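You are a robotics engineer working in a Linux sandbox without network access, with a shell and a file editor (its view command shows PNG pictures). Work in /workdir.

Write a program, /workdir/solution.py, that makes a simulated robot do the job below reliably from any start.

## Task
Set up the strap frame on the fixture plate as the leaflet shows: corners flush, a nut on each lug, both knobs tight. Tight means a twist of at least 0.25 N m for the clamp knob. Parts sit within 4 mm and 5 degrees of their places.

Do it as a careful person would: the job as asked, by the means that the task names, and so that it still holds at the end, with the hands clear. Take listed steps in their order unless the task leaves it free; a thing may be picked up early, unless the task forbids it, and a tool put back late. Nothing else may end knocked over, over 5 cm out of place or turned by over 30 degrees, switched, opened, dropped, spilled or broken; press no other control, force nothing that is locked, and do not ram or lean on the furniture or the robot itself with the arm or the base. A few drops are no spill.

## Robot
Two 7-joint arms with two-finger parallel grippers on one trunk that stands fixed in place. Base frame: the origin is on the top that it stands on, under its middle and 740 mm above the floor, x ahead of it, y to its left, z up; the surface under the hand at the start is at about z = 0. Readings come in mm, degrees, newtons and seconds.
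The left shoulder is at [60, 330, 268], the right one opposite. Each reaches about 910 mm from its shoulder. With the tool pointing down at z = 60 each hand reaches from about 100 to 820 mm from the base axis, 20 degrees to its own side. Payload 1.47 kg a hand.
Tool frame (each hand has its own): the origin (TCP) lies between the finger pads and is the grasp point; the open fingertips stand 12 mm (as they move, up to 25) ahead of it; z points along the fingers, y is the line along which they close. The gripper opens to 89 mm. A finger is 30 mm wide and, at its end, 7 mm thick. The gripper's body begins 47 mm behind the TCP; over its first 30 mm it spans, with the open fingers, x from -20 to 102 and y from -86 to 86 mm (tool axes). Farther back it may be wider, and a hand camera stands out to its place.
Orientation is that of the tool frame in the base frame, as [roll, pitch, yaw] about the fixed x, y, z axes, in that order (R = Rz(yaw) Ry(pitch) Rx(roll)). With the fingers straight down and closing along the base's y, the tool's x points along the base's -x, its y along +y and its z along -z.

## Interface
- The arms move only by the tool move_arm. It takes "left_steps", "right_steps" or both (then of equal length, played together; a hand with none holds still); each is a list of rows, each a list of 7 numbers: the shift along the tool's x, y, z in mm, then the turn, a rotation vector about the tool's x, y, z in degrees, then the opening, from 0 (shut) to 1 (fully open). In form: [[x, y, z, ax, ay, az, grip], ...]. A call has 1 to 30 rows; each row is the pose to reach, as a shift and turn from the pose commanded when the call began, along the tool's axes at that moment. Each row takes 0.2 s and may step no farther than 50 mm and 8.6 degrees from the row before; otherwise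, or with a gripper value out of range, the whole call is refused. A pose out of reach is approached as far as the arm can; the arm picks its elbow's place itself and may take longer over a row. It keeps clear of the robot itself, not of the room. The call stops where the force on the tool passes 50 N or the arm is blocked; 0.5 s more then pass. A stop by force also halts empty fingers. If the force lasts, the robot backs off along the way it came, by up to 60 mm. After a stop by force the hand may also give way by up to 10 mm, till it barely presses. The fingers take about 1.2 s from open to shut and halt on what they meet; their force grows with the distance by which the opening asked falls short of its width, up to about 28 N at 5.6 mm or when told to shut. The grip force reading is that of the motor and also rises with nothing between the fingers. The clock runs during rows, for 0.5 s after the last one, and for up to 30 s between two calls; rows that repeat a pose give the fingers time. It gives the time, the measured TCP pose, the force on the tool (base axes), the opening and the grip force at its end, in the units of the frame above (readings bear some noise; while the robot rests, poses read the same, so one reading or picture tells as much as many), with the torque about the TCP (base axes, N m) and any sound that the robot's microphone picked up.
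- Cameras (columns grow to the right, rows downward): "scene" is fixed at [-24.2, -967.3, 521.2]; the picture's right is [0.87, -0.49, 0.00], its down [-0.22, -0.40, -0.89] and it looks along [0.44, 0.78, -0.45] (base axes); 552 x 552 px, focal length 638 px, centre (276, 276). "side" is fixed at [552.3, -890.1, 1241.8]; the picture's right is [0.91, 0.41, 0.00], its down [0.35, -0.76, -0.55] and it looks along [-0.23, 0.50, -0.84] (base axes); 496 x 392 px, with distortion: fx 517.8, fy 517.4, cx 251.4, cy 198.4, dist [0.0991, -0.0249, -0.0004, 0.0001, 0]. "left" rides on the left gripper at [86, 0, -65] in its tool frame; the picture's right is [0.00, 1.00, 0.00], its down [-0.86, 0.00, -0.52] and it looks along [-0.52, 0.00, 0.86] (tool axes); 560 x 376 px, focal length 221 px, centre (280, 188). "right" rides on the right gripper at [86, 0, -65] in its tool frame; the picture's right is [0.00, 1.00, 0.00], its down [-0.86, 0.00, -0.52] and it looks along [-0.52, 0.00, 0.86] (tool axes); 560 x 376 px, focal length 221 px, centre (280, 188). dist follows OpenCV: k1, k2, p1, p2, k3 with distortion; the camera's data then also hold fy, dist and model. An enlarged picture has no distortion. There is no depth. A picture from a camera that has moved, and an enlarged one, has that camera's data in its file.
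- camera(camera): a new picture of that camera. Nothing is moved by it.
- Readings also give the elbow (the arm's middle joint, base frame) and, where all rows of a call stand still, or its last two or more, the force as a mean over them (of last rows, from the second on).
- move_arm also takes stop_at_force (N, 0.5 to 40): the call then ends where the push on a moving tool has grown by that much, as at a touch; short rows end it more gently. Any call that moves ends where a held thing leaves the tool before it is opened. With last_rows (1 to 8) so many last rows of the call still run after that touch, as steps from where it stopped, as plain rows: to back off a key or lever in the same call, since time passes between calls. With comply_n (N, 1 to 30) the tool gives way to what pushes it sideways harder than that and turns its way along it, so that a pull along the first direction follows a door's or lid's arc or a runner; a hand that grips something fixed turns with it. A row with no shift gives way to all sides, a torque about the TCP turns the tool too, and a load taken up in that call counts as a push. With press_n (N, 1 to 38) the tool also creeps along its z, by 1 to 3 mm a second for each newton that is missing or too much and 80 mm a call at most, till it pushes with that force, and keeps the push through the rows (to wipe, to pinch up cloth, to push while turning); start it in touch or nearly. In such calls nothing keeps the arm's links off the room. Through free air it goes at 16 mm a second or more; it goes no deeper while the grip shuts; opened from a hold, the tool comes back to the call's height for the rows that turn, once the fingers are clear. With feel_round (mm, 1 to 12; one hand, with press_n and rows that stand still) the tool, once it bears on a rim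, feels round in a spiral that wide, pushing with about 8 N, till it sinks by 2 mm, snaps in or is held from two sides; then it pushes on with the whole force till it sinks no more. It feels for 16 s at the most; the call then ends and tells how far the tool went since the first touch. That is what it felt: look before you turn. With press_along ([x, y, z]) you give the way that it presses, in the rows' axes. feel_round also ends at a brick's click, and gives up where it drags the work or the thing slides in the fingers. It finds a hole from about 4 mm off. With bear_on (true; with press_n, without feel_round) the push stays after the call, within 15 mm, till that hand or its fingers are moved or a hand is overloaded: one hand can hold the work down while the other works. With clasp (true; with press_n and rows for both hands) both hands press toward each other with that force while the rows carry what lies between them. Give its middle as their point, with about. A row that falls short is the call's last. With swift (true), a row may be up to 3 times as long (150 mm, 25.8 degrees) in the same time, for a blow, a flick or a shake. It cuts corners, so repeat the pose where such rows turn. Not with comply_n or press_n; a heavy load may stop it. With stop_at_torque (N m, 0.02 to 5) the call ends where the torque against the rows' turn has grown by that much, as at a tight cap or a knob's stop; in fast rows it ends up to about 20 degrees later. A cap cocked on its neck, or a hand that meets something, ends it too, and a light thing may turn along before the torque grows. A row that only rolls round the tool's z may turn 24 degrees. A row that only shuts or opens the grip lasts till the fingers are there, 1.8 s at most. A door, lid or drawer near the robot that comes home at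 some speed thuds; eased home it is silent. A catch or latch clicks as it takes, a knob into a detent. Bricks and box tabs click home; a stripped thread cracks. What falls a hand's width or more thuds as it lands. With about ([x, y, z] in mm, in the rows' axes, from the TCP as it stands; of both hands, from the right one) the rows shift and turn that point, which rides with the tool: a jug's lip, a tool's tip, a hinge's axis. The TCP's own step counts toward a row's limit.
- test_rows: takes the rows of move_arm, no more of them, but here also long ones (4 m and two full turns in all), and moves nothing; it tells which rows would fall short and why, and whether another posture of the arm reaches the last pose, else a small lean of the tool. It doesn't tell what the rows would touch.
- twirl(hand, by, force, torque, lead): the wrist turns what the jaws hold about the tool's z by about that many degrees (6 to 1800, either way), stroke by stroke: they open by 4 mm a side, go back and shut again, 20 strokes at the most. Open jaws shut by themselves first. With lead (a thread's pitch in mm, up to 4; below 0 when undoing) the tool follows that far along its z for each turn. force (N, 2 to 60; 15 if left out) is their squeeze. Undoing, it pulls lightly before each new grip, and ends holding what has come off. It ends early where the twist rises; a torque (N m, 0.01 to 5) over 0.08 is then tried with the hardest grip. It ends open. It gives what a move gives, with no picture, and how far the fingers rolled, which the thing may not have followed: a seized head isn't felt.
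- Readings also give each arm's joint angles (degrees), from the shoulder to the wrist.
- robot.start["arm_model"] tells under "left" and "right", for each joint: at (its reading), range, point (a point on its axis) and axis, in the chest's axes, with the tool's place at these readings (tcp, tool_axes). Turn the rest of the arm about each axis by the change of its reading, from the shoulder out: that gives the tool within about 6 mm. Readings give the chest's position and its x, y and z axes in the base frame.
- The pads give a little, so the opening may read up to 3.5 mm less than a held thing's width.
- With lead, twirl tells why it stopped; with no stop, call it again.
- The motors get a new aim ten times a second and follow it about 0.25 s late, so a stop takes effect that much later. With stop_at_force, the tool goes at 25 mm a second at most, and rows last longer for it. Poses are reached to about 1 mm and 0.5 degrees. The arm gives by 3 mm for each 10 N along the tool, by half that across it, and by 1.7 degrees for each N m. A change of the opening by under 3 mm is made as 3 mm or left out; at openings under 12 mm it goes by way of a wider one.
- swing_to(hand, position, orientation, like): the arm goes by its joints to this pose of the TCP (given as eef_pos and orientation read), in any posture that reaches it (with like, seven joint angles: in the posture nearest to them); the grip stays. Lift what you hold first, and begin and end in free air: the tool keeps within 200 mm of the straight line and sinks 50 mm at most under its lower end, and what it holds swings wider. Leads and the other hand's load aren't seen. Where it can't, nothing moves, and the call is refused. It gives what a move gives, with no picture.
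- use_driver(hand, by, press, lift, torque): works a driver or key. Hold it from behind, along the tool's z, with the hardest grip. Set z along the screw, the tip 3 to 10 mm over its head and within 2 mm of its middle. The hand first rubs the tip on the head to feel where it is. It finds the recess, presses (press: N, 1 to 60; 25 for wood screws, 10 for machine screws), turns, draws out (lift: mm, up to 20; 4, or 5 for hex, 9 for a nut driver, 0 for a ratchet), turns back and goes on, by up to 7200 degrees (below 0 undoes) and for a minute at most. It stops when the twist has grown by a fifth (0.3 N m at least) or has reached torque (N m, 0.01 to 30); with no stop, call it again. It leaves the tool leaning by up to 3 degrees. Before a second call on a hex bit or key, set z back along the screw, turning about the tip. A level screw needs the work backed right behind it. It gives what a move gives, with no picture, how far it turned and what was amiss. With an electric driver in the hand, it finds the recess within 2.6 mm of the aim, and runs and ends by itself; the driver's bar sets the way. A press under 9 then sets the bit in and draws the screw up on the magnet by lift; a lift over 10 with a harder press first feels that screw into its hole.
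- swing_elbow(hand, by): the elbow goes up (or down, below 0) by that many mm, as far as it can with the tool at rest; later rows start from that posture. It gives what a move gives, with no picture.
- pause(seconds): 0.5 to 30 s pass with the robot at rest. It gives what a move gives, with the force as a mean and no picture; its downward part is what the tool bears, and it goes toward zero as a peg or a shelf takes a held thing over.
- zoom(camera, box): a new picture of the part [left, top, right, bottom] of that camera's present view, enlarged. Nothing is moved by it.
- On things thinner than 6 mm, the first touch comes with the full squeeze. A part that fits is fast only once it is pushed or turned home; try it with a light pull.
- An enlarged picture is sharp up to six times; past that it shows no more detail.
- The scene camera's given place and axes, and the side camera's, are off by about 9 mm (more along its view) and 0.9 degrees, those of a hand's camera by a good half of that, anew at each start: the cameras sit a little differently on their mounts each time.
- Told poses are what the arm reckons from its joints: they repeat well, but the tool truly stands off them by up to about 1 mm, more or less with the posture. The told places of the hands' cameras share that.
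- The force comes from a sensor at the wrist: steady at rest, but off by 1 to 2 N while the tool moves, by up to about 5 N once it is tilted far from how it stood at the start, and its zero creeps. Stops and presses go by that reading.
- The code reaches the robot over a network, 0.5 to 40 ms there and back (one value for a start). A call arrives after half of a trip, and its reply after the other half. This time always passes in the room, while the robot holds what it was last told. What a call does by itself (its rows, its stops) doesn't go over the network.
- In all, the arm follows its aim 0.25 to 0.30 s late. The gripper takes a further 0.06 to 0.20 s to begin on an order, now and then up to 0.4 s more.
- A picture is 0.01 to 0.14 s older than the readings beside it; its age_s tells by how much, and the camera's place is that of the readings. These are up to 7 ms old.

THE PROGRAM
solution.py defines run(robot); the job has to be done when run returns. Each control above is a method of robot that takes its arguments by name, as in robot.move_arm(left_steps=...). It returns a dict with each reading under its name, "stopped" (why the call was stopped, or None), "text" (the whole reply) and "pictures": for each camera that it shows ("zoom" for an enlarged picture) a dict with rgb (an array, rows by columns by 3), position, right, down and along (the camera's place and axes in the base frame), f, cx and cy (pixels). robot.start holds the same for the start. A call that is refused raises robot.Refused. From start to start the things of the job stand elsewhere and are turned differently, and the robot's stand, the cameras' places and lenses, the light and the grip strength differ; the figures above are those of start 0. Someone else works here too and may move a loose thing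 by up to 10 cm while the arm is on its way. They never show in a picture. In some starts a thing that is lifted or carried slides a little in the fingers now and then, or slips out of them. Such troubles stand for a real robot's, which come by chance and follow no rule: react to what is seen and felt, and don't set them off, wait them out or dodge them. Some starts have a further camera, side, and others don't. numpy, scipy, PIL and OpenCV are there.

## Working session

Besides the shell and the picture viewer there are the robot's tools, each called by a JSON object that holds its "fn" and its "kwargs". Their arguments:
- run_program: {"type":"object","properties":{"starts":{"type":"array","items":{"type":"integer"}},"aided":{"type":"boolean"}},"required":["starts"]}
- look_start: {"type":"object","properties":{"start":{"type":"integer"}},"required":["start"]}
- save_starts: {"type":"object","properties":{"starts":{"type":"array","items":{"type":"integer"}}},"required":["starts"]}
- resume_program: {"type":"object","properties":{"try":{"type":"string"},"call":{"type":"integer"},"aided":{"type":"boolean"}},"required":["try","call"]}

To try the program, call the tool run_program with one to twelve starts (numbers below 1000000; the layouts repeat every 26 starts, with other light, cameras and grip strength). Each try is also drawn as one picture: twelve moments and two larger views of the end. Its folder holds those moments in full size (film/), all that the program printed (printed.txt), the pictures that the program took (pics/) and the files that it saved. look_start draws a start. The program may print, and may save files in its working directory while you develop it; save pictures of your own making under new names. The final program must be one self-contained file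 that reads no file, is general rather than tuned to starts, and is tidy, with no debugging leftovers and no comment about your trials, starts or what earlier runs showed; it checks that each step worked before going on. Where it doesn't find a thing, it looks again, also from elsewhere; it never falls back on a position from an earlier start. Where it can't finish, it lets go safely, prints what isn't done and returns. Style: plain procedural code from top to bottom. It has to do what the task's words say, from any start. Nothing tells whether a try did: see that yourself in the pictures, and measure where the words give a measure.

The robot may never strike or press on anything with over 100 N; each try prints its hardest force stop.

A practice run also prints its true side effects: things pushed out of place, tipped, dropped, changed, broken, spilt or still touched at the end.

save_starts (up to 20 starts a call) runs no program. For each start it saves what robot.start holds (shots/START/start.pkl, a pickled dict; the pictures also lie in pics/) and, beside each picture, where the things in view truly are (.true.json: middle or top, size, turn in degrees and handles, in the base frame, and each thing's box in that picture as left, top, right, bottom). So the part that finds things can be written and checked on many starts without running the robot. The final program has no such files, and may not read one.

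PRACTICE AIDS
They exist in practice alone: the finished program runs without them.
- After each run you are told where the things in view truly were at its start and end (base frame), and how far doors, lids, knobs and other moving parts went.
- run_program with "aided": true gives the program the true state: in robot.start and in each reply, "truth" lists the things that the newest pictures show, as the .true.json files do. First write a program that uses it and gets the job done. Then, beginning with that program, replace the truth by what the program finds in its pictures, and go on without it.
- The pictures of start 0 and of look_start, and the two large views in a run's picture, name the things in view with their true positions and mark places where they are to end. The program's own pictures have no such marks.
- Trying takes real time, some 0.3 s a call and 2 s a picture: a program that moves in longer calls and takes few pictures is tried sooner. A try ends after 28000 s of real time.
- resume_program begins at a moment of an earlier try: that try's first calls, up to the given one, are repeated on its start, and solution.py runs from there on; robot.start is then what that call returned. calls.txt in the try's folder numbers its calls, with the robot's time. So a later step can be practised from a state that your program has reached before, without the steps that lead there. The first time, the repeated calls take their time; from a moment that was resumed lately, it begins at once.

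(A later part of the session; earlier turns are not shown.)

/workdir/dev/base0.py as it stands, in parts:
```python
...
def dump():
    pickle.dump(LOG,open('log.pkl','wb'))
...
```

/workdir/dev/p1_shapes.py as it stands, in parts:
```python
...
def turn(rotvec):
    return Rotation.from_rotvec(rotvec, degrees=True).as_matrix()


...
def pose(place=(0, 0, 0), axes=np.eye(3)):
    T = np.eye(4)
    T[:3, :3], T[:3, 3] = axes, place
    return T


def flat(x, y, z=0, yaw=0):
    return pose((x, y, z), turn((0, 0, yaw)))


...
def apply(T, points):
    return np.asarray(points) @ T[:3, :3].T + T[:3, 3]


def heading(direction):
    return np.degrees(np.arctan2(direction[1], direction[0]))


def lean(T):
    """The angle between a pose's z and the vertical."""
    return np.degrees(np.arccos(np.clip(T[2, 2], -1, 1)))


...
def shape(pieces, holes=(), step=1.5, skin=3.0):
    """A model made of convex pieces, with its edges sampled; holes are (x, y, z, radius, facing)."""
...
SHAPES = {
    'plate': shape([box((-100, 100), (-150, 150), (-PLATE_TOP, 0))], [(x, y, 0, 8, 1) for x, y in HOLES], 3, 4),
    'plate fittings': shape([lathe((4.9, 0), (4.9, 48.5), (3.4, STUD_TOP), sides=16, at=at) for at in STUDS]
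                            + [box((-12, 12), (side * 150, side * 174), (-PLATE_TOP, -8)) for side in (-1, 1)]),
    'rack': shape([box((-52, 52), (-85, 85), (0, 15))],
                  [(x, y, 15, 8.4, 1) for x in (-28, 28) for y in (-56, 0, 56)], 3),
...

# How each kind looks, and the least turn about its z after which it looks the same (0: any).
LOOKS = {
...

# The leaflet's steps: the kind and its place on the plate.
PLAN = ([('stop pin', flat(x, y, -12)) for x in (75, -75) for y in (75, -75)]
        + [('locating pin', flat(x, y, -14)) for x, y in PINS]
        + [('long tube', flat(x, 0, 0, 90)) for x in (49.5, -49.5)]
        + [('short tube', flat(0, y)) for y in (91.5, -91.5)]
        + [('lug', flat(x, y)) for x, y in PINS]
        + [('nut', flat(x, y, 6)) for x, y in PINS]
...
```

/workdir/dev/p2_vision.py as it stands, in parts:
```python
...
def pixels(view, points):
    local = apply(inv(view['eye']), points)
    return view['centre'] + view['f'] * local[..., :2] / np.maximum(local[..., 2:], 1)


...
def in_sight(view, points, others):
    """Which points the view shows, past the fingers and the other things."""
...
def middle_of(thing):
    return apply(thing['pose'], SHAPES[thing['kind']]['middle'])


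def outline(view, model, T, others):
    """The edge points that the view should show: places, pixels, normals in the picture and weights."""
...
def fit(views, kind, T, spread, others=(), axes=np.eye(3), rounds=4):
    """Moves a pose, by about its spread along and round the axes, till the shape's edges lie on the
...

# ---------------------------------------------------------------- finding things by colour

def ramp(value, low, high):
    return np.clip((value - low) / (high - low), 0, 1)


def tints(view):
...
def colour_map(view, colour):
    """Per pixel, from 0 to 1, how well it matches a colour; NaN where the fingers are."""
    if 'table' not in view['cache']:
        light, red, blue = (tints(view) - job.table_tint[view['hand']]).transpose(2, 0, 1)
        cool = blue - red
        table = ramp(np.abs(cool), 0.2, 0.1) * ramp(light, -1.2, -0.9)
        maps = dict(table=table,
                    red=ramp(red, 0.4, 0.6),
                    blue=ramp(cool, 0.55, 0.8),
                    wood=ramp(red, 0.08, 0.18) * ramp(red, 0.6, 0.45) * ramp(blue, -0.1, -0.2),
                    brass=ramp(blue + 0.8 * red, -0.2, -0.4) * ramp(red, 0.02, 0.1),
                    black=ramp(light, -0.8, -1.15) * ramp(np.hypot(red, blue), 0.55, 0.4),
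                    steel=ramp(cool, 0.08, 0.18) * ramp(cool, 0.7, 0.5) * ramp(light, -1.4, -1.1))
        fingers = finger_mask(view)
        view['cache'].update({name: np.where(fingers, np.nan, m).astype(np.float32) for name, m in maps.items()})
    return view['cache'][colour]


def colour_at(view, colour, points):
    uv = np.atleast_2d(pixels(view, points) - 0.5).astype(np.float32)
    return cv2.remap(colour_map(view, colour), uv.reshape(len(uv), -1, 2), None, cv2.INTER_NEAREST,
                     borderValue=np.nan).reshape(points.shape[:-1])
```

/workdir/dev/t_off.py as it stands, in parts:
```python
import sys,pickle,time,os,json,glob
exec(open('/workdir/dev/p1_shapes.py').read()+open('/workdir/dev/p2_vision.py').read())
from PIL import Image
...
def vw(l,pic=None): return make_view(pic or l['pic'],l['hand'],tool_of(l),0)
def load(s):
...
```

```bash
cd /workdir; cat dev/base0.py dev/kin0.py dev/collect.py; cat dev/t_cal.py
```

```text
import time, pickle, os
import numpy as np, cv2
from scipy.spatial.transform import Rotation as Rot
S={}
LOG=[]
def note(r):
    S['r']=r
    return r
def pose(h):
    r=S['r']
    return np.array(r[h+'_eef_pos'],float),Rot.from_euler('xyz',r[h+'_orientation'],degrees=True).as_matrix()
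def down(yaw=0,tilt=0):
    return (Rot.from_euler('z',yaw,degrees=True)*Rot.from_euler('y',tilt,degrees=True)*Rot.from_euler('xyz',[180,0,180],degrees=True)).as_matrix()
def rows_to(h,p,R,grip,step=45,rstep=8,hold=0):
    p0,R0=pose(h)
    d=R0.T@(np.array(p,float)-p0); w=Rot.from_matrix(R0.T@R).as_rotvec(degrees=True)
    n=int(max(1,np.ceil(np.linalg.norm(d)/step),np.ceil(np.linalg.norm(w)/rstep)))
    rows=[[*(d*k/n),*(w*k/n),grip] for k in range(1,n+1)]
    rows=[[float(v) for v in r] for r in rows]
    return rows+[rows[-1]]*hold
def go(robot,h,p,R,grip=1,step=45,hold=0,**kw):
    t=time.time()
    r=note(robot.move_arm(**{h+'_steps':rows_to(h,p,R,grip,step,hold=hold)},**kw))
    p1,R1=pose(h)
    say('go',h,np.round(p,1),'err',np.round(p1-p,2),np.round(Rot.from_matrix(R1@R.T).as_rotvec(degrees=True),2),'F',r[h+'_contact_force'],'w',r[h+'_grip_width'],r['stopped'],'t',r['t'],'real %.1f'%(time.time()-t))
    return r
def swing(robot,h,p,R,**kw):
    r=note(robot.swing_to(hand=h,position=[float(v) for v in p],orientation=[float(v) for v in Rot.from_matrix(R).as_euler('xyz',degrees=True)],**kw))
    return r
def snap(robot,h,box=None,tag=''):
    t=time.time()
    r=robot.camera(camera=h) if box is None else robot.zoom(camera=h,box=[float(b) for b in box])
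    pic=dict(r['pictures'][h if box is None else 'zoom'])
    LOG.append(dict(pic=pic,hand=h,tag=tag,state={k:v for k,v in S['r'].items() if k not in('pictures','truth')},truth=r.get('truth'),keys=list(r)))
    say('snap',tag,'real %.1f'%(time.time()-t))
    return pic
def dump():
    pickle.dump(LOG,open('log.pkl','wb'))
def say(*a):
    a=[{k:v for k,v in x.items() if k not in ('truth','pictures')} if isinstance(x,dict) else x for x in a]
    print(*a,file=open('say.txt','a'))
SIDE={'left':1,'right':-1}
def turns(axis,angle):
    return Rot.from_rotvec(np.multiply.outer(angle,axis),degrees=True).as_matrix()
def chain(h,q):
    m=S['model'][h]; q=np.atleast_2d(q); n=len(q)
    R=np.tile(np.eye(3),(n,1,1)); t=np.tile(S['chest'],(n,1)); P=[];A=[]
    for j in range(7):
        pt=np.array(m['point'][j]);ax=np.array(m['axis'][j]);ax=ax/np.linalg.norm(ax)
        P.append(R@pt+t);A.append(R@ax)
        R=R@turns(ax,q[:,j]-m['at'][j]); t=P[-1]-R@pt
    return R@np.array(m['tcp'])+t,R@np.array(m['tool_axes']).T,np.stack(P,1),np.stack(A,1)
def ik(h,p,R,seed=None):
    m=S['model'][h]; p=np.atleast_2d(p).astype(float);R=np.reshape(R,(-1,3,3));n=len(p)
    lo,hi=(np.array(m['range'])+[4,-4]).T
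    if seed is None:
        d=p-60*R[:,:,2]-(S['chest']+m['point'][0])
        q=np.tile([0,-10.,0,50,0,60,0],(n,1)); q[:,0]=np.degrees(np.arctan2(d[:,1],d[:,0]))*m['axis'][0][2]
        _,R0,_,A=chain(h,q)
        q[:,6]=np.degrees(np.arctan2((np.cross(R0[:,:,1],R[:,:,1])*A[:,6]).sum(1),(R0[:,:,1]*R[:,:,1]).sum(1)))
    else: q=np.tile(seed,(n,1)).astype(float) if np.ndim(seed)==1 else np.array(seed,float)
    for it in range(60):
        tcp,Rq,P,A=chain(h,q)
        e=np.hstack([(p-tcp)/300,Rot.from_matrix(R@Rq.transpose(0,2,1)).as_rotvec()])
        J=np.concatenate([np.cross(A,tcp[:,None]-P)/300,A],2).transpose(0,2,1)
        Ji=J.transpose(0,2,1)@np.linalg.inv(J@J.transpose(0,2,1)+1e-3*np.eye(6))
        g=np.radians(-q*[0,0,.15,0,.05,0,0]+.3*(np.maximum(lo+15-q,0)-np.maximum(q-hi+15,0)))*(it<45)
        dq=np.degrees((Ji@(e[...,None]-J@g[...,None]))[...,0]+g)
        q=np.clip(q+dq/np.maximum(1,np.abs(dq).max(1,keepdims=True)/15),lo,hi)
    return q,np.linalg.norm(e,axis=1)*300
def setup(robot):
    note(robot.start); S['model']=robot.start['arm_model']; S['chest']=np.array(robot.start['chest position'])
def sw(robot,h,p,R):
    q,e=ik(h,p,R)
    try:
        r=swing(robot,h,p,R,like=[float(v) for v in q[0]])
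        r=note(robot.pause(seconds=0.5))
        say('swing',h,np.round(p),np.round(q[0]),round(e[0],1),r[h+'_joint angles'],np.round(pose(h)[0]-p,1),r['t'])
        return True
    except robot.Refused as x:
        say('refused',h,np.round(p),np.round(q[0]),e,x)
        return False
def park(robot,h):
    s=SIDE[h]
    p,R=pose(h)
    if p[2]<300: go(robot,h,[p[0],p[1],300],R,grip=0)
    return sw(robot,h,[140,s*620,350],down(s*80-s*90))
def eye_pose(eye,yaw,tilt):
    R=down(yaw,tilt)
    return np.array(eye,float)-R@[86,0,-65],R
def snap4(robot,h,tag):
    snap(robot,h,None,tag)
    for box in ([0,0,280,188],[280,0,560,188],[0,188,280,376],[280,188,560,376]): snap(robot,h,box,tag+'z')
def zoom_at(robot,h,pt,size,tag):
    p,R=pose(h); eye=p+R@[86,0,-65]; C=R@np.array([(0,1,0),(-0.8563,0,-0.5165),(-0.5165,0,0.8563)]).T
    l=C.T@(np.array(pt)-eye); u,v=280+220.6*l[0]/l[2],188+220.6*l[1]/l[2]
    hh=min(188,max(31.4,220.6*size/l[2]/2)); w=hh*560/376
    u=np.clip(u,w,560-w);v=np.clip(v,hh,376-hh)
    snap(robot,h,[u-w,v-hh,u+w,v+hh],tag); LOG[-1]['at']=np.array(pt,float)
def run(robot):
    setup(robot)
    truth=robot.start['truth']
    w=[t['centre'] for t in truth if t['name']=='thick washer'][0]
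    c=np.array([w[0]-80,w[1]+352,18.])
    rows=[[0,0,-25,0,0,0,0],[0,0,-50,0,0,0,0]]+[[0,0,-50,0,0,0,0]]*4
    r=note(robot.move_arm(left_steps=rows,right_steps=rows))
    park(robot,'right')
    for h in ('left','right'):
        s=SIDE[h]
        if h=='left':
            sw(robot,h,*eye_pose([330,20,480],0,25)); snap(robot,h,None,'first')
        az=np.degrees(np.arctan2(c[1]-s*330,c[0]-60))
        for dy,tilt,z in ((40,25,200),(130,0,190),(220,20,210),(310,0,190)):
            R=down(az+dy,tilt); al=R@[-0.45,0,0.89]
            if sw(robot,h,*eye_pose(c-al*z/-al[2],az+dy,tilt)):
                snap(robot,h,None,'cal')
        for x,y,yaw in ((300,200,0),(300,480,0),(440,440,180),(400,180,180)):
            eye=np.array([x,c[1]+s*y,400])
            d=eye[:2]-[60,s*330]
            if np.linalg.norm(d)<280: eye[:2]=[60,s*330]+d/np.linalg.norm(d)*280
            az=np.degrees(np.arctan2(d[1],d[0]))
            if abs(yaw-az)<35: yaw=az-35*np.sign(az)
            if sw(robot,h,*eye_pose(eye,yaw,25)): snap4(robot,h,'survey')
        if CLOSE:
            for name,pt,size in CLOSE[h]:
                pt=np.array(pt,float)
                az=np.degrees(np.arctan2(pt[1]-s*330,pt[0]-60))
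                for dy,tilt,dist in ((50,25,170),(140,0,190),(290,-20,200)):
                    R=down(az+dy,tilt); al=R@[-0.55,0,0.83]
                    if sw(robot,h,*eye_pose(pt-al*dist*(1.2 if size>150 else 1),az+dy,tilt)): zoom_at(robot,h,pt,size,name)
        park(robot,h)
    if CLOSE:
        sw(robot,'left',[330,50,150],down(90)); 
        for g in (1,0.35):
          for yaw in (90,180):
            sw(robot,'left',[330,50,150],down(yaw)); go(robot,'left',[330,50,150],down(yaw),grip=g,hold=5)
            sw(robot,'right',[330,-250,190],down(90,-59)); 
            snap(robot,'right',[100,30,460,272],'gripper')
        park(robot,'left')
    for l in LOG: l['truth']=None
    LOG[0]['truth']=truth; LOG[0]['plate']=c
    dump()
import sys,pickle,time; sys.path.insert(0,'dev')
from vis import *
from PIL import Image
HOLES=[(x,y) for x in(-75,-25,25,75) for y in(-125,-75,-25,25,75,125)]
def plate_model(r=8.5): return shape([box((-1000,1000),(-1000,1000),(-100,0))],[(x,y,0,r,1) for x,y in HOLES],step=3)
def holes_only(r):
    m=shape([box((-100,100),(-150,150),(-15,0))],[(x,y,0,r,1) for x,y in HOLES],step=3)
    k=m['crease']==1
    return {a:(b[k] if a not in('pieces','hulls') else b) for a,b in m.items()}
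def solve_fix(seen,z0=None):
    # seen: (told camera pose, plate pose found with it)
    marks=box((-75,75),(-125,125),(0,))
    def res(v):
        fix=pose(v[:3],turn(v[3:6])); P=flat(v[6],v[7],v[8],v[9])
        r=[(apply(t@fix@inv(t)@T,marks)-apply(P,marks)).ravel() for t,T in seen]
        return np.concatenate(r+([[(v[8]-z0)*5]] if z0 is not None else []))
    T=seen[0][1]
    s=least_squares(res,[0,0,0,0,0,0,T[0,3],T[1,3],T[2,3],yaw_of(T)])
    return s
def calib(L,h,r=8.5,z0=None,verbose=False):
    m=holes_only(r); seen=[]
    c=L[0]['plate']
    for l in L:
        if l['hand']==h and l['tag']=='cal':
            v=make_view(l['pic'])
            v['fingers']=np.zeros((376,560),np.uint8); cv2.fillPoly(v['fingers'],[np.array([(250,200),(310,200),(335,285),(440,376),(120,376),(225,285)])],1); v['fingers']=v['fingers']>0
            T,s,rms=fit([v],m,flat(c[0],c[1],15),(12,12,6,1,1,1.5),rounds=4)
            T,s,rms=fit([v],m,T,(2,2,3,1,1,1),rounds=1,most=1000)
            if verbose: print(h,np.round(T[:3,3],2),np.round(Rotation.from_matrix(T[:3,:3]).as_rotvec(degrees=True),2),round(s,2),round(rms,2))
            seen.append((v['told'],T))
    s=solve_fix(seen,z0)
    return pose(s.x[:3],turn(s.x[3:6])),s
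if __name__=='__main__':
    L=pickle.load(open(sys.argv[1]+'/log.pkl','rb'))
    np.set_printoptions(suppress=True,linewidth=160)
    for r in (8,8.25,8.5,9):
        for h in('left','right'):
            t=time.time();fix,s=calib(L,h,r,verbose=True)
            print(r,h,np.round(s.x,2),'rms',np.sqrt((s.fun**2).mean()).round(2),round(time.time()-t,1))
```

View /workdir/start0/pics/000_side.png

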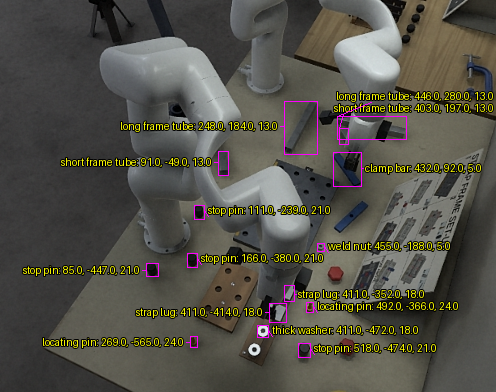

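```bash
cd /workdir; cat > dev/t_show.py <<'E'
exec(open('/workdir/dev/t_off.py').read().split("if __name__")[0])
s=int(sys.argv[1])
L,V=load(s)
print([ (l['hand'],l['tag']) for l in L][:30])
print(L[0]['truth'][:3])
first=[l for l in L if l['tag']=='first'][0]
ims=[first['pic']['rgb']]+[cv2.resize(v['rgb'],(560,376),interpolation=cv2.INTER_AREA) for v in V]
Image.fromarray(np.vstack([np.hstack(ims[i:i+3]) for i in range(0,9,3)])).save('/workdir/m1.png')
E
python dev/t_show.py 5; python - <<'E'
import pickle
s=pickle.load(open('/workdir/shots/0/start.pkl','rb')) if __import__('os').path.exists('/workdir/shots/0/start.pkl') else None
if s: print(s['arm_model'], s.keys())
E
ls shots
```

```text
[('left', 'first'), ('left', 'cal'), ('left', 'cal'), ('left', 'cal'), ('left', 'cal'), ('left', 'survey'), ('left', 'surveyz'), ('left', 'surveyz'), ('left', 'surveyz'), ('left', 'surveyz'), ('left', 'survey'), ('left', 'surveyz'), ('left', 'surveyz'), ('left', 'surveyz'), ('left', 'surveyz'), ('left', 'survey'), ('left', 'surveyz'), ('left', 'surveyz'), ('left', 'surveyz'), ('left', 'surveyz'), ('left', 'survey'), ('left', 'surveyz'), ('left', 'surveyz'), ('left', 'surveyz'), ('left', 'surveyz'), ('right', 'cal'), ('right', 'cal'), ('right', 'cal'), ('right', 'cal'), ('right', 'survey')]
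[{'name': 'stop pin', 'centre': [71.0, -193.0, 21.0], 'size': [25.0, 25.0, 42.0], 'yaw': 78.0, 'tilt': 0, 'foot_top_z': [0.0, 42.0]}, {'name': 'stop pin', 'centre': [369.0, -80.0, 15.0], 'size': [25.0, 25.0, 42.0], 'yaw': -36.0, 'tilt': 71, 'foot_top_z': [-6.0, 35.0]}, {'name': 'stop pin', 'centre': [96.0, 29.0, 21.0], 'size': [25.0, 25.0, 42.0], 'yaw': 111.0, 'tilt': 0, 'foot_top_z': [0.0, 42.0]}]
{'left': {'at': [31.77, 13.42, 11.61, 97.81, -2.83, 68.96, -135.91], 'range': [[-175.0, 175.0], [-116.0, 118.0], [-175.0, 175.0], [-3.0, 181.0], [-175.0, 175.0], [-95.0, 178.0], [-175.0, 175.0]], 'point': [[60.0, 330.0, 0.0], [60.0, 330.0, 0.0], [117.8, 294.2, 285.0], [154.8, 258.9, 273.1], [407.0, 19.8, 223.0], [407.0, 19.8, 223.0], [461.7, -33.2, 126.1]], 'axis': [[0.0, 0.0, -1.0], [0.5266, 0.8501, 0.0], [-0.1973, 0.1222, -0.9727], [0.6822, 0.7296, -0.0467], [-0.6707, 0.65, 0.3574], [0.6958, 0.7183, -0.0006], [-0.0008, 0.0016, 1.0]], 'slides': [False, False, False, False, False, False, False], 'tcp': [461.8, -33.5, -23.7], 'tool_axes': [[-1.0, 0.0, -0.0008], [0.0, 1.0, -0.0016], [0.0008, -0.0016, -1.0]]}, 'right': {'at': [-71.26, -20.44, 43.18, 121.99, 14.46, 73.69, 145.91], 'range': [[-175.0, 175.0], [-116.0, 118.0], [-175.0, 175.0], [-3.0, 181.0], [-175.0, 175.0], [-95.0, 178.0], [-175.0, 175.0]], 'point': [[60.0, -330.0, 0.0], [60.0, -330.0, 0.0], [27.1, -233.1, 274.6], [72.7, -255.5, 288.0], [373.3, -435.4, 264.0], [373.3, -435.4, 264.0], [436.3, -478.0, 167.0]], 'axis': [[0.0, 0.0, 1.0], [0.947, 0.3213, 0.0], [-0.1122, 0.3308, 0.937], [0.4845, 0.8415, -0.239], [0.7953, -0.5375, -0.2804], [0.5601, 0.8284, 0.0007], [0.0008, 0.0003, -1.0]], 'slides': [False, False, False, False, False, False, False], 'tcp': [436.4, -477.9, 17.2], 'tool_axes': [[-1.0, -0.0004, -0.0008], [-0.0004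, 1.0, 0.0003], [0.0008, 0.0003, -1.0]]}} dict_keys(['stopped', 'text', 't', 'left_eef_pos', 'left_orientation', 'left_contact_force', 'left_moment', 'left_grip_width', 'left_grip_force', 'left_joint angles', 'left_elbow', 'right_eef_pos', 'right_orientation', 'right_contact_force', 'right_moment', 'right_grip_width', 'right_grip_force', 'right_joint angles', 'right_elbow', 'chest position', 'chest axes', 'pictures', 'arm_model'])
0
1
10
11
12
2
3
4
5
6
7
8
9
```

View /workdir/m1.png

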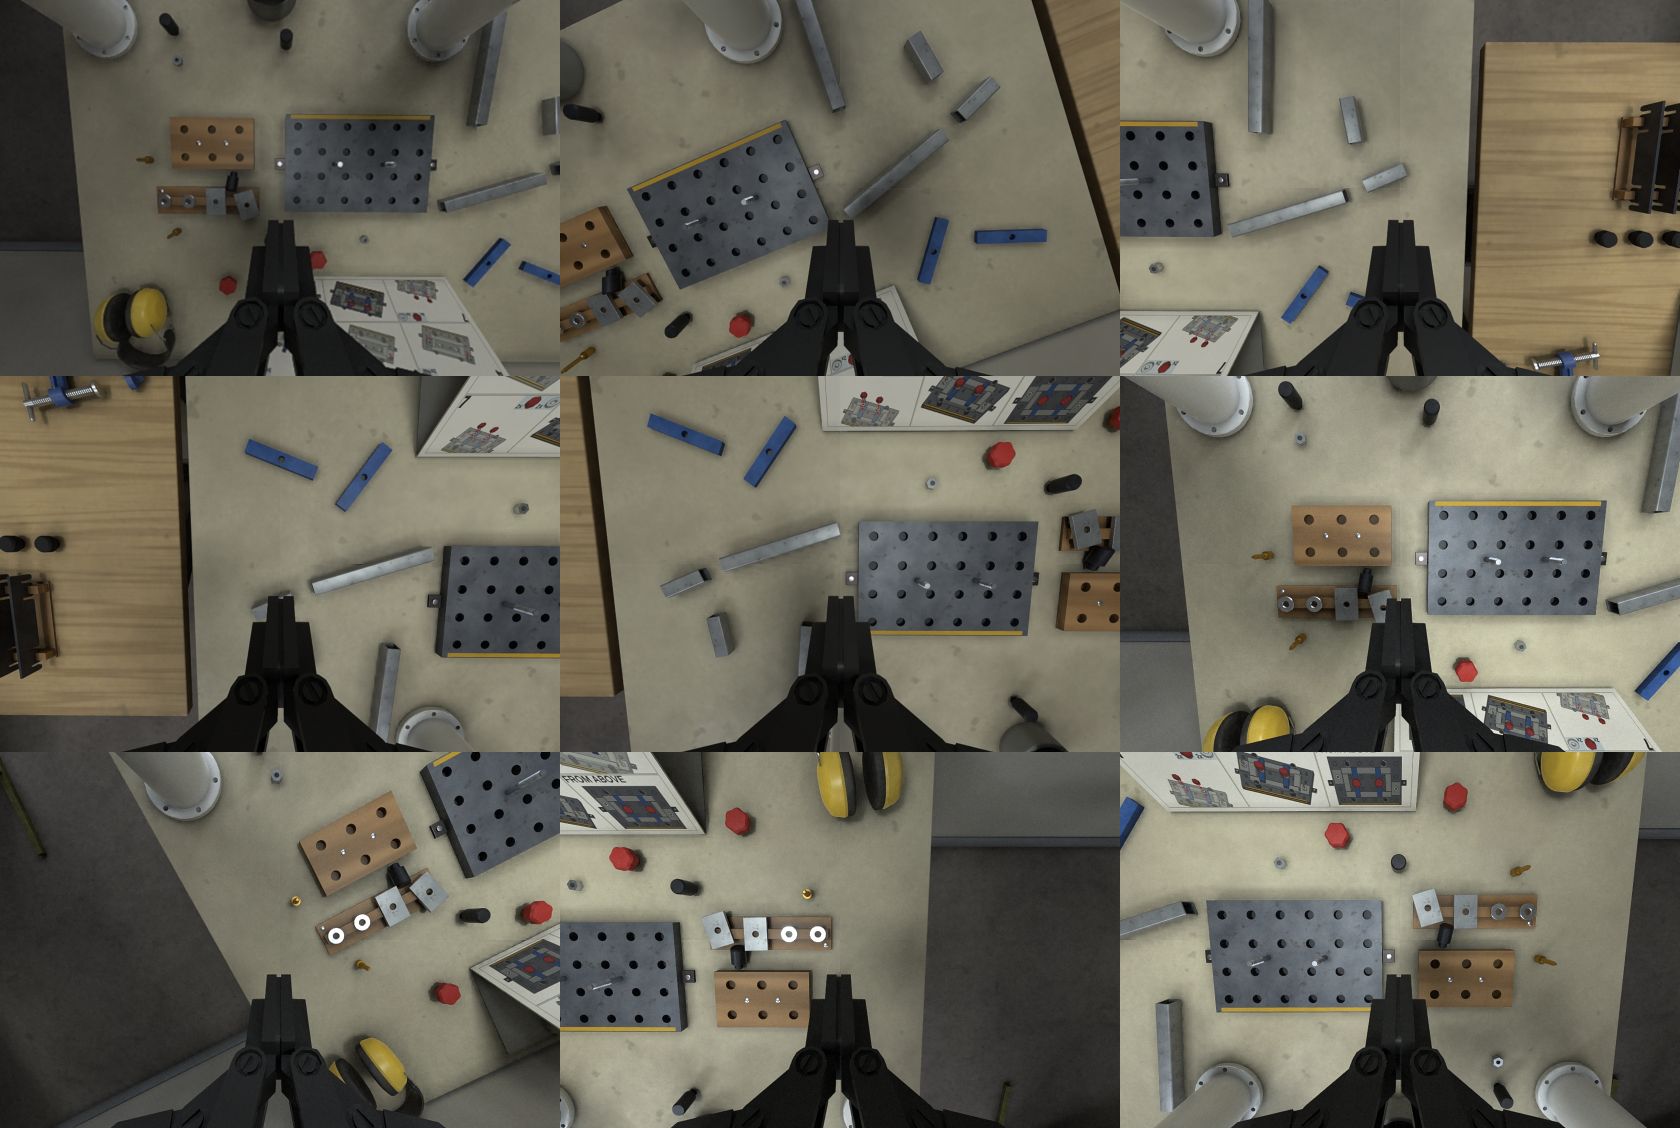

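```bash
cd /workdir; python - <<'E'
import re
p=open('dev/p1_shapes.py').read()
a=p.index("# How each kind looks"); b=p.index("# The leaflet's steps")
p=p[:a]+'''

def lying(kind, rotvec, period, level):
    """A way to lie on a level top, the turn after which it looks the same, and a height to look for it at."""
    axes, model = turn(rotvec), SHAPES[kind]
    place = -axes @ model['middle']
    place[2] = -(model['corners'] @ axes[2]).min()
    return pose(place, axes), period, level


# For each kind: its colour and the ways that it can lie, the fitted way first.
LOOKS = {kind: (colour, [lying(kind, *way) for way in ways]) for kind, colour, *ways in (
    ('rack', 'wood', ((0, 0, 0), 180, 14)),
    ('rail', 'wood', ((0, 0, 0), 180, 3)),
    ('bar', 'blue', ((0, 0, 0), 180, 9), ((90, 0, 0), 180, 20)),
    ('knob', 'red', ((0, 0, 0), 60, 20), ((180, 0, 0), 60, 12), ((-52, 0, 0), 360, 15)),
    ('long tube', 'steel', ((0, 0, 0), 180, 22)),
    ('stop pin', 'black', ((0, 0, 0), 1, 36), ((0, 90, 0), 360, 13), ((180, 0, 0), 1, 27)),
    ('locating pin', 'brass', ((0, 0, 0), 1, 11), ((0, 99.7, 0), 360, 6)),
    ('lug', 'steel', ((0, 0, 0), 180, 5)),
    ('short tube', 'steel', ((0, 0, 0), 180, 22), ((0, 90, 0), 90, 68)),
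    ('washer', 'steel', ((0, 0, 0), 1, 4)),
    ('nut', 'steel', ((0, 0, 0), 60, 8), ((90, 0, 0), 180, 9)))}

'''+p[b:]
open('dev/p1_shapes.py','w').write(p)
v=open('dev/p2_vision.py').read()
v=v.replace("wood=ramp(red, 0.08, 0.18) * ramp(red, 0.6, 0.45) * ramp(blue, -0.1, -0.2),","wood=ramp(cool, -0.14, -0.24) * ramp(red, 0.6, 0.45),")
v+='''

def from_above(views, colour, xs, ys, z):
    """For each view, how well the cells of a level plane match a colour."""
    grid = np.stack(np.broadcast_arrays(xs[:, None], ys, z), axis=2)
    return np.array([colour_at(view, colour, grid) for view in views])


def mean_seen(values):
    return np.nansum(values, axis=0) / np.maximum(np.isfinite(values).sum(0), 1)


def depth_in(thing, points):
    """How deep points lie in a thing; below 0, they are at least that far outside."""
    local = apply(inv(thing['pose']), points)
    return np.max([-(local @ planes[:, :3].T + planes[:, 3]).max(-1) for planes in SHAPES[thing['kind']]['hulls']], 0)


def skin_points(thing):
    return apply(thing['pose'], SHAPES[thing['kind']]['skin'])


def near(thing, others, margin):
    reach = SHAPES[thing['kind']]['radius'] + margin
    return [other for other in others if other is not thing
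            and norm(middle_of(other) - middle_of(thing)) < reach + SHAPES[other['kind']]['radius']]


def overlaps(thing, others):
    return any((depth_in(other, skin_points(thing)) > -0.5).mean() > 0.5
               or (depth_in(other, skin_points(thing)) > 3).mean() > 0.05 for other in near(thing, others, 0))


def top_under(place, others):
    """The height of what a thing would lie on at this place."""
    heights = np.arange(0.25, 100, 0.5)
    probe = np.array([(place[0], place[1], z) for z in heights])
    return max(heights[depth_in(other, probe) > 0].max(initial=-0.25) + 0.25 for other in others)


def footprint(kind, T, z):
    """A filter that answers most where a patch has the form of this cut through the shape."""
    ticks = CELL * np.arange(-(SHAPES[kind]['radius'] // CELL + 5), SHAPES[kind]['radius'] // CELL + 6)
    inside = depth_in(dict(kind=kind, pose=T), np.stack(np.broadcast_arrays(ticks[:, None], ticks, z), axis=2)) > 0
    ring = (cv2.dilate(inside.astype(np.uint8), np.ones((7, 7), np.uint8)) > 0) & ~inside
    return (inside / inside.sum() - 0.8 * ring / ring.sum()).astype(np.float32)


def proposals(views, kind, way, region, others, count):
    """The poses at which a kind's colour shows in its form, the likeliest first."""
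    (rest, period, level), colour, radius = way, LOOKS[kind][0], SHAPES[kind]['radius']
    xs, ys = (np.arange(low, high, CELL) for low, high in region)
    yaws = np.arange(0, period, min(20, 300 / radius))
    filters = [footprint(kind, flat(0, 0, 0, yaw) @ rest, level) for yaw in yaws]
    found = []
    for support in (0, 16):
        seen = mean_seen(from_above(views, colour, xs, ys, support + level)).astype(np.float32)
        scores = np.array([cv2.filter2D(seen, -1, kernel, borderType=cv2.BORDER_CONSTANT) for kernel in filters])
        best = scores.max(0)
        for i, j in np.argwhere((best > 0.25) & (best >= cv2.dilate(best, np.ones((11, 11), np.uint8)))):
            found.append((best[i, j], xs[i], ys[j], yaws[scores[:, i, j].argmax()], support))
    poses = []
    for _, x, y, yaw, support in sorted(found, reverse=True):
        top = top_under((x, y), others)
        T = flat(x, y, top, yaw) @ rest
        if abs(top - support) < 13 and top < 45 and all(norm(T[:2, 3] - P[:2, 3]) > 8 for P in poses):
            poses.append(T)
            if len(poses) == count:
                break
    return poses


def colour_share(views, thing, others):
    """How much of a thing's surface shows its colour, and how little of what lies round it."""
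    colour, skin = LOOKS[thing['kind']][0], skin_points(thing)
    skin = skin[::len(skin) // 300 + 1]
    values = [colour_at(view, colour, skin)[in_sight(view, skin, others)] for view in views]
    return float(mean_seen(np.concatenate(values)))


def best_views(views, thing, others, count=4):
    """The views that show a thing largest and most nearly whole."""
    skin = skin_points(thing)
    skin = skin[::len(skin) // 40 + 1]
    worth = np.array([in_sight(view, skin, others).mean() ** 2 * view['f']
                      / norm(view['eye'][:3, 3] - middle_of(thing)) for view in views])
    return [views[k] for k in np.argsort(-worth)[:count] if worth[k] > 0.1 * worth.max()]


def examine(views, kind, T, others):
    """Fits a kind near a pose, lying level or leaning on something, and tells how sure that is."""
    thing = dict(kind=kind, pose=T, sure=0.0)
    views = best_views(views, thing, others)
    if not views:
        return thing
    thing['pose'], share = fit(views, kind, T, (6, 6, 0, 0, 0, min(25, 500 / SHAPES[kind]['radius'])), others)
    if len(views) > 1 and 0.25 < share < 0.8:
        sway = min(22, 500 / SHAPES[kind]['radius'])
        leaning, better = fit(views, kind, thing['pose'], (4, 4, 6, sway, sway, sway / 2), others, rounds=5)
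        lowest = apply(leaning, SHAPES[kind]['corners'])[:, 2].min()
        if better > share + 0.1 and lowest > -2:
            thing['pose'], share = leaning, better - 0.07
    thing['sure'] = share * ramp(colour_share(views, thing, others), 0.1, 0.6)
    return thing


def find(views, kind, count, others, region):
    """Up to so many things of a kind, the surest first; a second way to lie has to be clearly surer."""
    candidates = []
    for k, way in enumerate(LOOKS[kind][1]):
        for T in proposals(views, kind, way, region, others, count + 4):
            candidates.append(examine(views, kind, T, others))
            candidates[-1]['sure'] -= 0.05 * (k > 0)
    found = []
    for thing in sorted(candidates, key=lambda thing: -thing['sure']):
        if thing['sure'] > 0.3 and len(found) < count and not overlaps(thing, others + found):
            found.append(thing)
    return found
'''
v=v.replace("# ---------------------------------------------------------------- finding things by colour\n","# ---------------------------------------------------------------- finding things by colour\n\nCELL = 2.0\nBENCH = ((-80, 760), (-780, 780))\n\n")
open('dev/p2_vision.py','w').write(v)
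E
cat > dev/t_find.py <<'E'
exec(open('/workdir/dev/t_off.py').read().split("if __name__")[0])
NAMES={'stop pin':'stop pin','locating pin':'locating pin','long frame tube':'long tube','short frame tube':'short tube','strap lug':'lug','weld nut':'nut','clamp bar':'bar','thick washer':'washer'}
for s in map(int,sys.argv[1:]):
    L,V=load(s); P=flat(*L[0]['plate'])
    t0=time.time()
    things=[dict(kind='plate',pose=P),dict(kind='plate fittings',pose=P),dict(kind='stand',pose=flat(0,0))]+[dict(kind='column',pose=flat(60,y)) for y in(330,-330)]
    best=max((fit(best_views(V,dict(kind='leaflet',pose=P@flat(x,y,-18)),[]),'leaflet',P@flat(x,y,-18),(30,40,0,0,0,8),things,rounds=5) for x in(200,250,300) for y in(-70,0,70)),key=lambda r:r[1])
    print('START',s,'leaflet',(inv(P)@best[0])[:2,3],round(heading(best[0][:,0]),1),round(best[1],2),round(time.time()-t0,1))
    things.append(dict(kind='leaflet',pose=best[0]))
    for kind in LOOKS:
        n=max(1,sum(k==kind for k,_ in PLAN)); t0=time.time()
        f=find(V,kind,n+1,things,BENCH); out=[]
        for t in f[:n]:
            tr=[norm(np.array(u['centre'])-middle_of(t)) for u in L[0]['truth'] if NAMES[u['name']]==kind]
            e=min(tr) if tr else -1
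            out.append('%.2f'%t['sure']+(' e%.0f'%e if e>2.5 and not(kind in('bar','washer') and e>30) else '')+(' L%.0f'%lean(t['pose']) if lean(t['pose'])>1 else ''))
        things+=f[:n]
        print('  ',kind,out,'MISSING' if len(f)<n else '',['extra %.2f %s'%(t['sure'],middle_of(t).round()) for t in f[n:]],'%.0fs'%(time.time()-t0),end=';')
    print()
    pickle.dump(things,open(f'/tmp/things{s}.pkl','wb'))
E
export OMP_NUM_THREADS=1 OPENBLAS_NUM_THREADS=1; (python dev/t_find.py 0 5 > /tmp/a.txt 2>&1 &  python dev/t_find.py 3 10 > /tmp/b.txt 2>&1; wait); cat /tmp/a.txt /tmp/b.txt
```

```text
START 0 leaflet [245.33   9.56] -2.5 0.79 0.9
   rack ['0.89']  [] 2s;   rail ['0.38']  [] 3s;   bar ['0.84', '0.81 L1']  ['extra 0.59 [743. 631.   5.]'] 4s;   knob ['0.76 L6', '0.73 L7']  [] 2s;   long tube ['0.66', '0.64']  [] 3s;   stop pin ['0.86', '0.83', '0.48 e998', '0.47 e1056']  ['extra 0.45 [ 682. -605.   21.]'] 3s;   locating pin ['0.80', '0.78']  ['extra 0.44 [ 697. -527.    7.]'] 3s;   lug ['0.40 e104', '0.37 e362']  ['extra 0.30 [271. -69.  21.]'] 2s;   short tube ['0.63', '0.53 e3']  ['extra 0.36 [247. 239.  38.]'] 3s;   washer ['0.33', '0.32']  ['extra 0.32 [417. 179.  27.]'] 1s;   nut ['0.85', '0.60']  ['extra 0.41 [688. 635.   9.]'] 2s;
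START 5 leaflet [249.87   4.16] 0.2 0.65 0.7
   rack ['0.86']  [] 3s;   rail [] MISSING [] 3s;   bar ['0.94', '0.92']  [] 3s;   knob ['0.84 L6', '0.61 L16']  [] 2s;   long tube ['0.59 e3', '0.49']  ['extra 0.44 [ 574. -621.   12.]'] 3s;   stop pin ['0.91', '0.88', '0.75', '0.47 L80']  ['extra 0.38 [ 680. -307.   21.]'] 2s;   locating pin ['0.79', '0.74']  ['extra 0.33 [ 712. -225.   24.]'] 3s;   lug ['0.32 e656'] MISSING [] 2s;   short tube ['0.69 e7', '0.57']  ['extra 0.34 [365. 528.  38.]'] 3s;   washer ['0.32'] MISSING [] 1s;   nut ['0.79 e3', '0.64']  ['extra 0.35 [ 504. -769.    4.]'] 1s;
START 3 leaflet [212.99 -20.12] -4.7 0.71 1.0
   rack ['0.86']  [] 3s;   rail ['0.34']  [] 3s;   bar ['0.78', '0.77']  ['extra 0.54 [741. 632.   5.]'] 4s;   knob ['0.84 L5', '0.82 L5']  [] 2s;   long tube ['0.60', '0.50 e3 L1']  ['extra 0.31 [ 412. -145.   30.]'] 3s;   stop pin ['0.88', '0.81', '0.70 L90', '0.46 e984 L11']  ['extra 0.46 [ 217. -197.   27.]'] 3s;   locating pin ['0.78', '0.66']  [] 2s;   lug ['0.56 e4 L5', '0.33 e111']  ['extra 0.31 [410.   1.  21.]'] 2s;   short tube ['0.67', '0.58']  ['extra 0.41 [169. 234.  38.]'] 3s;   washer ['0.34'] MISSING [] 1s;   nut ['0.60', '0.53']  ['extra 0.31 [ 17. 199.  30.]'] 2s;
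START 10 leaflet [248.67  18.91] 0.8 0.71 0.7
   rack ['0.87']  [] 3s;   rail [] MISSING [] 3s;   bar ['0.92', '0.82']  [] 3s;   knob ['0.83', '0.77 L5']  [] 2s;   long tube ['0.59', '0.49']  [] 3s;   stop pin ['0.85', '0.81', '0.78', '0.69 L90']  ['extra 0.33 [ 690. -307.   21.]'] 3s;   locating pin ['0.83', '0.82']  ['extra 0.38 [125.  52.   7.]'] 3s;   lug ['0.48 e15', '0.35 e353']  ['extra 0.34 [410.  61.  21.]'] 2s;   short tube ['0.73', '0.69']  ['extra 0.35 [418. -49.  18.]'] 3s;   washer ['0.34', '0.32']  ['extra 0.32 [412. 534.  27.]'] 1s;   nut ['0.76 e557 L90', '0.70 e561']  ['extra 0.62 [514.  67.   5.]'] 2s;
```

```bash
cd /workdir; cat >> dev/t_off.py <<'E'
E
python - <<'E'
s=open('/workdir/dev/t_off.py').read().split("if __name__")[0]
s+='''
def crop(v,thing,others=(),size=400,draw=True,pad=1.25):
    m=SHAPES[thing['kind']]; c=pixels(v,middle_of(thing)); r=v['f']*m['radius']*pad/apply(inv(v['eye']),middle_of(thing))[2]; k=size/2/r
    M=np.array([[k,0,size/2-k*(c[0]-.5)-.5],[0,k,size/2-k*(c[1]-.5)-.5]]); im=cv2.warpAffine(v['rgb'],M,(size,size),flags=cv2.INTER_CUBIC)
    im=(255*(im/255.)**0.7).astype(np.uint8)
    if draw:
        for p in (outline(v,m,thing['pose'],others)[1]-c)*k+size/2: cv2.circle(im,(int(p[0]),int(p[1])),1,(0,255,0),-1)
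    return im
def sheet(ims,cols,name='m1.png'):
    ims=list(ims)+[np.zeros_like(ims[0])]*(-len(ims)%cols)
    Image.fromarray(np.vstack([np.hstack(ims[i:i+cols]) for i in range(0,len(ims),cols)])).save('/workdir/'+name)
'''
open('/workdir/dev/t_off.py','w').write(s)
E
cat > /tmp/a.py <<'E'
exec(open('/workdir/dev/t_off.py').read())
L,V=load(0); P=flat(*L[0]['plate']); things=pickle.load(open('/tmp/things0.pkl','rb'))
ims=[]
for tag,kind in(('knob','knob'),('short','short tube')):
    ls=[l for l in L if l['tag']==tag]; vs=[vw(l) for l in ls]
    t=min([t for t in things if t['kind']==kind],key=lambda t:norm(middle_of(t)-ls[0]['at']))
    T=flat(*t['pose'][:2,3],0,heading(t['pose'][:,0]))
    T,sh=fit(vs,kind,T,(3,3,0,0,0,10)); print(len(vs),sh)
    ims+=[crop(v,dict(kind=kind,pose=T),size=380) for v in vs[:3]]
    ims+=[crop(vs[0],dict(kind=kind,pose=T),size=380,draw=False)]
r=dict(kind='rail',pose=P@flat(80,-312,-18,90))
ims+=[crop(v,r,size=380,pad=1.05) for v in V[4:8]]
sheet(ims,4)
E
python /tmp/a.py
```

```text
3 0.4087300097152148
3 0.4448325464606179
```

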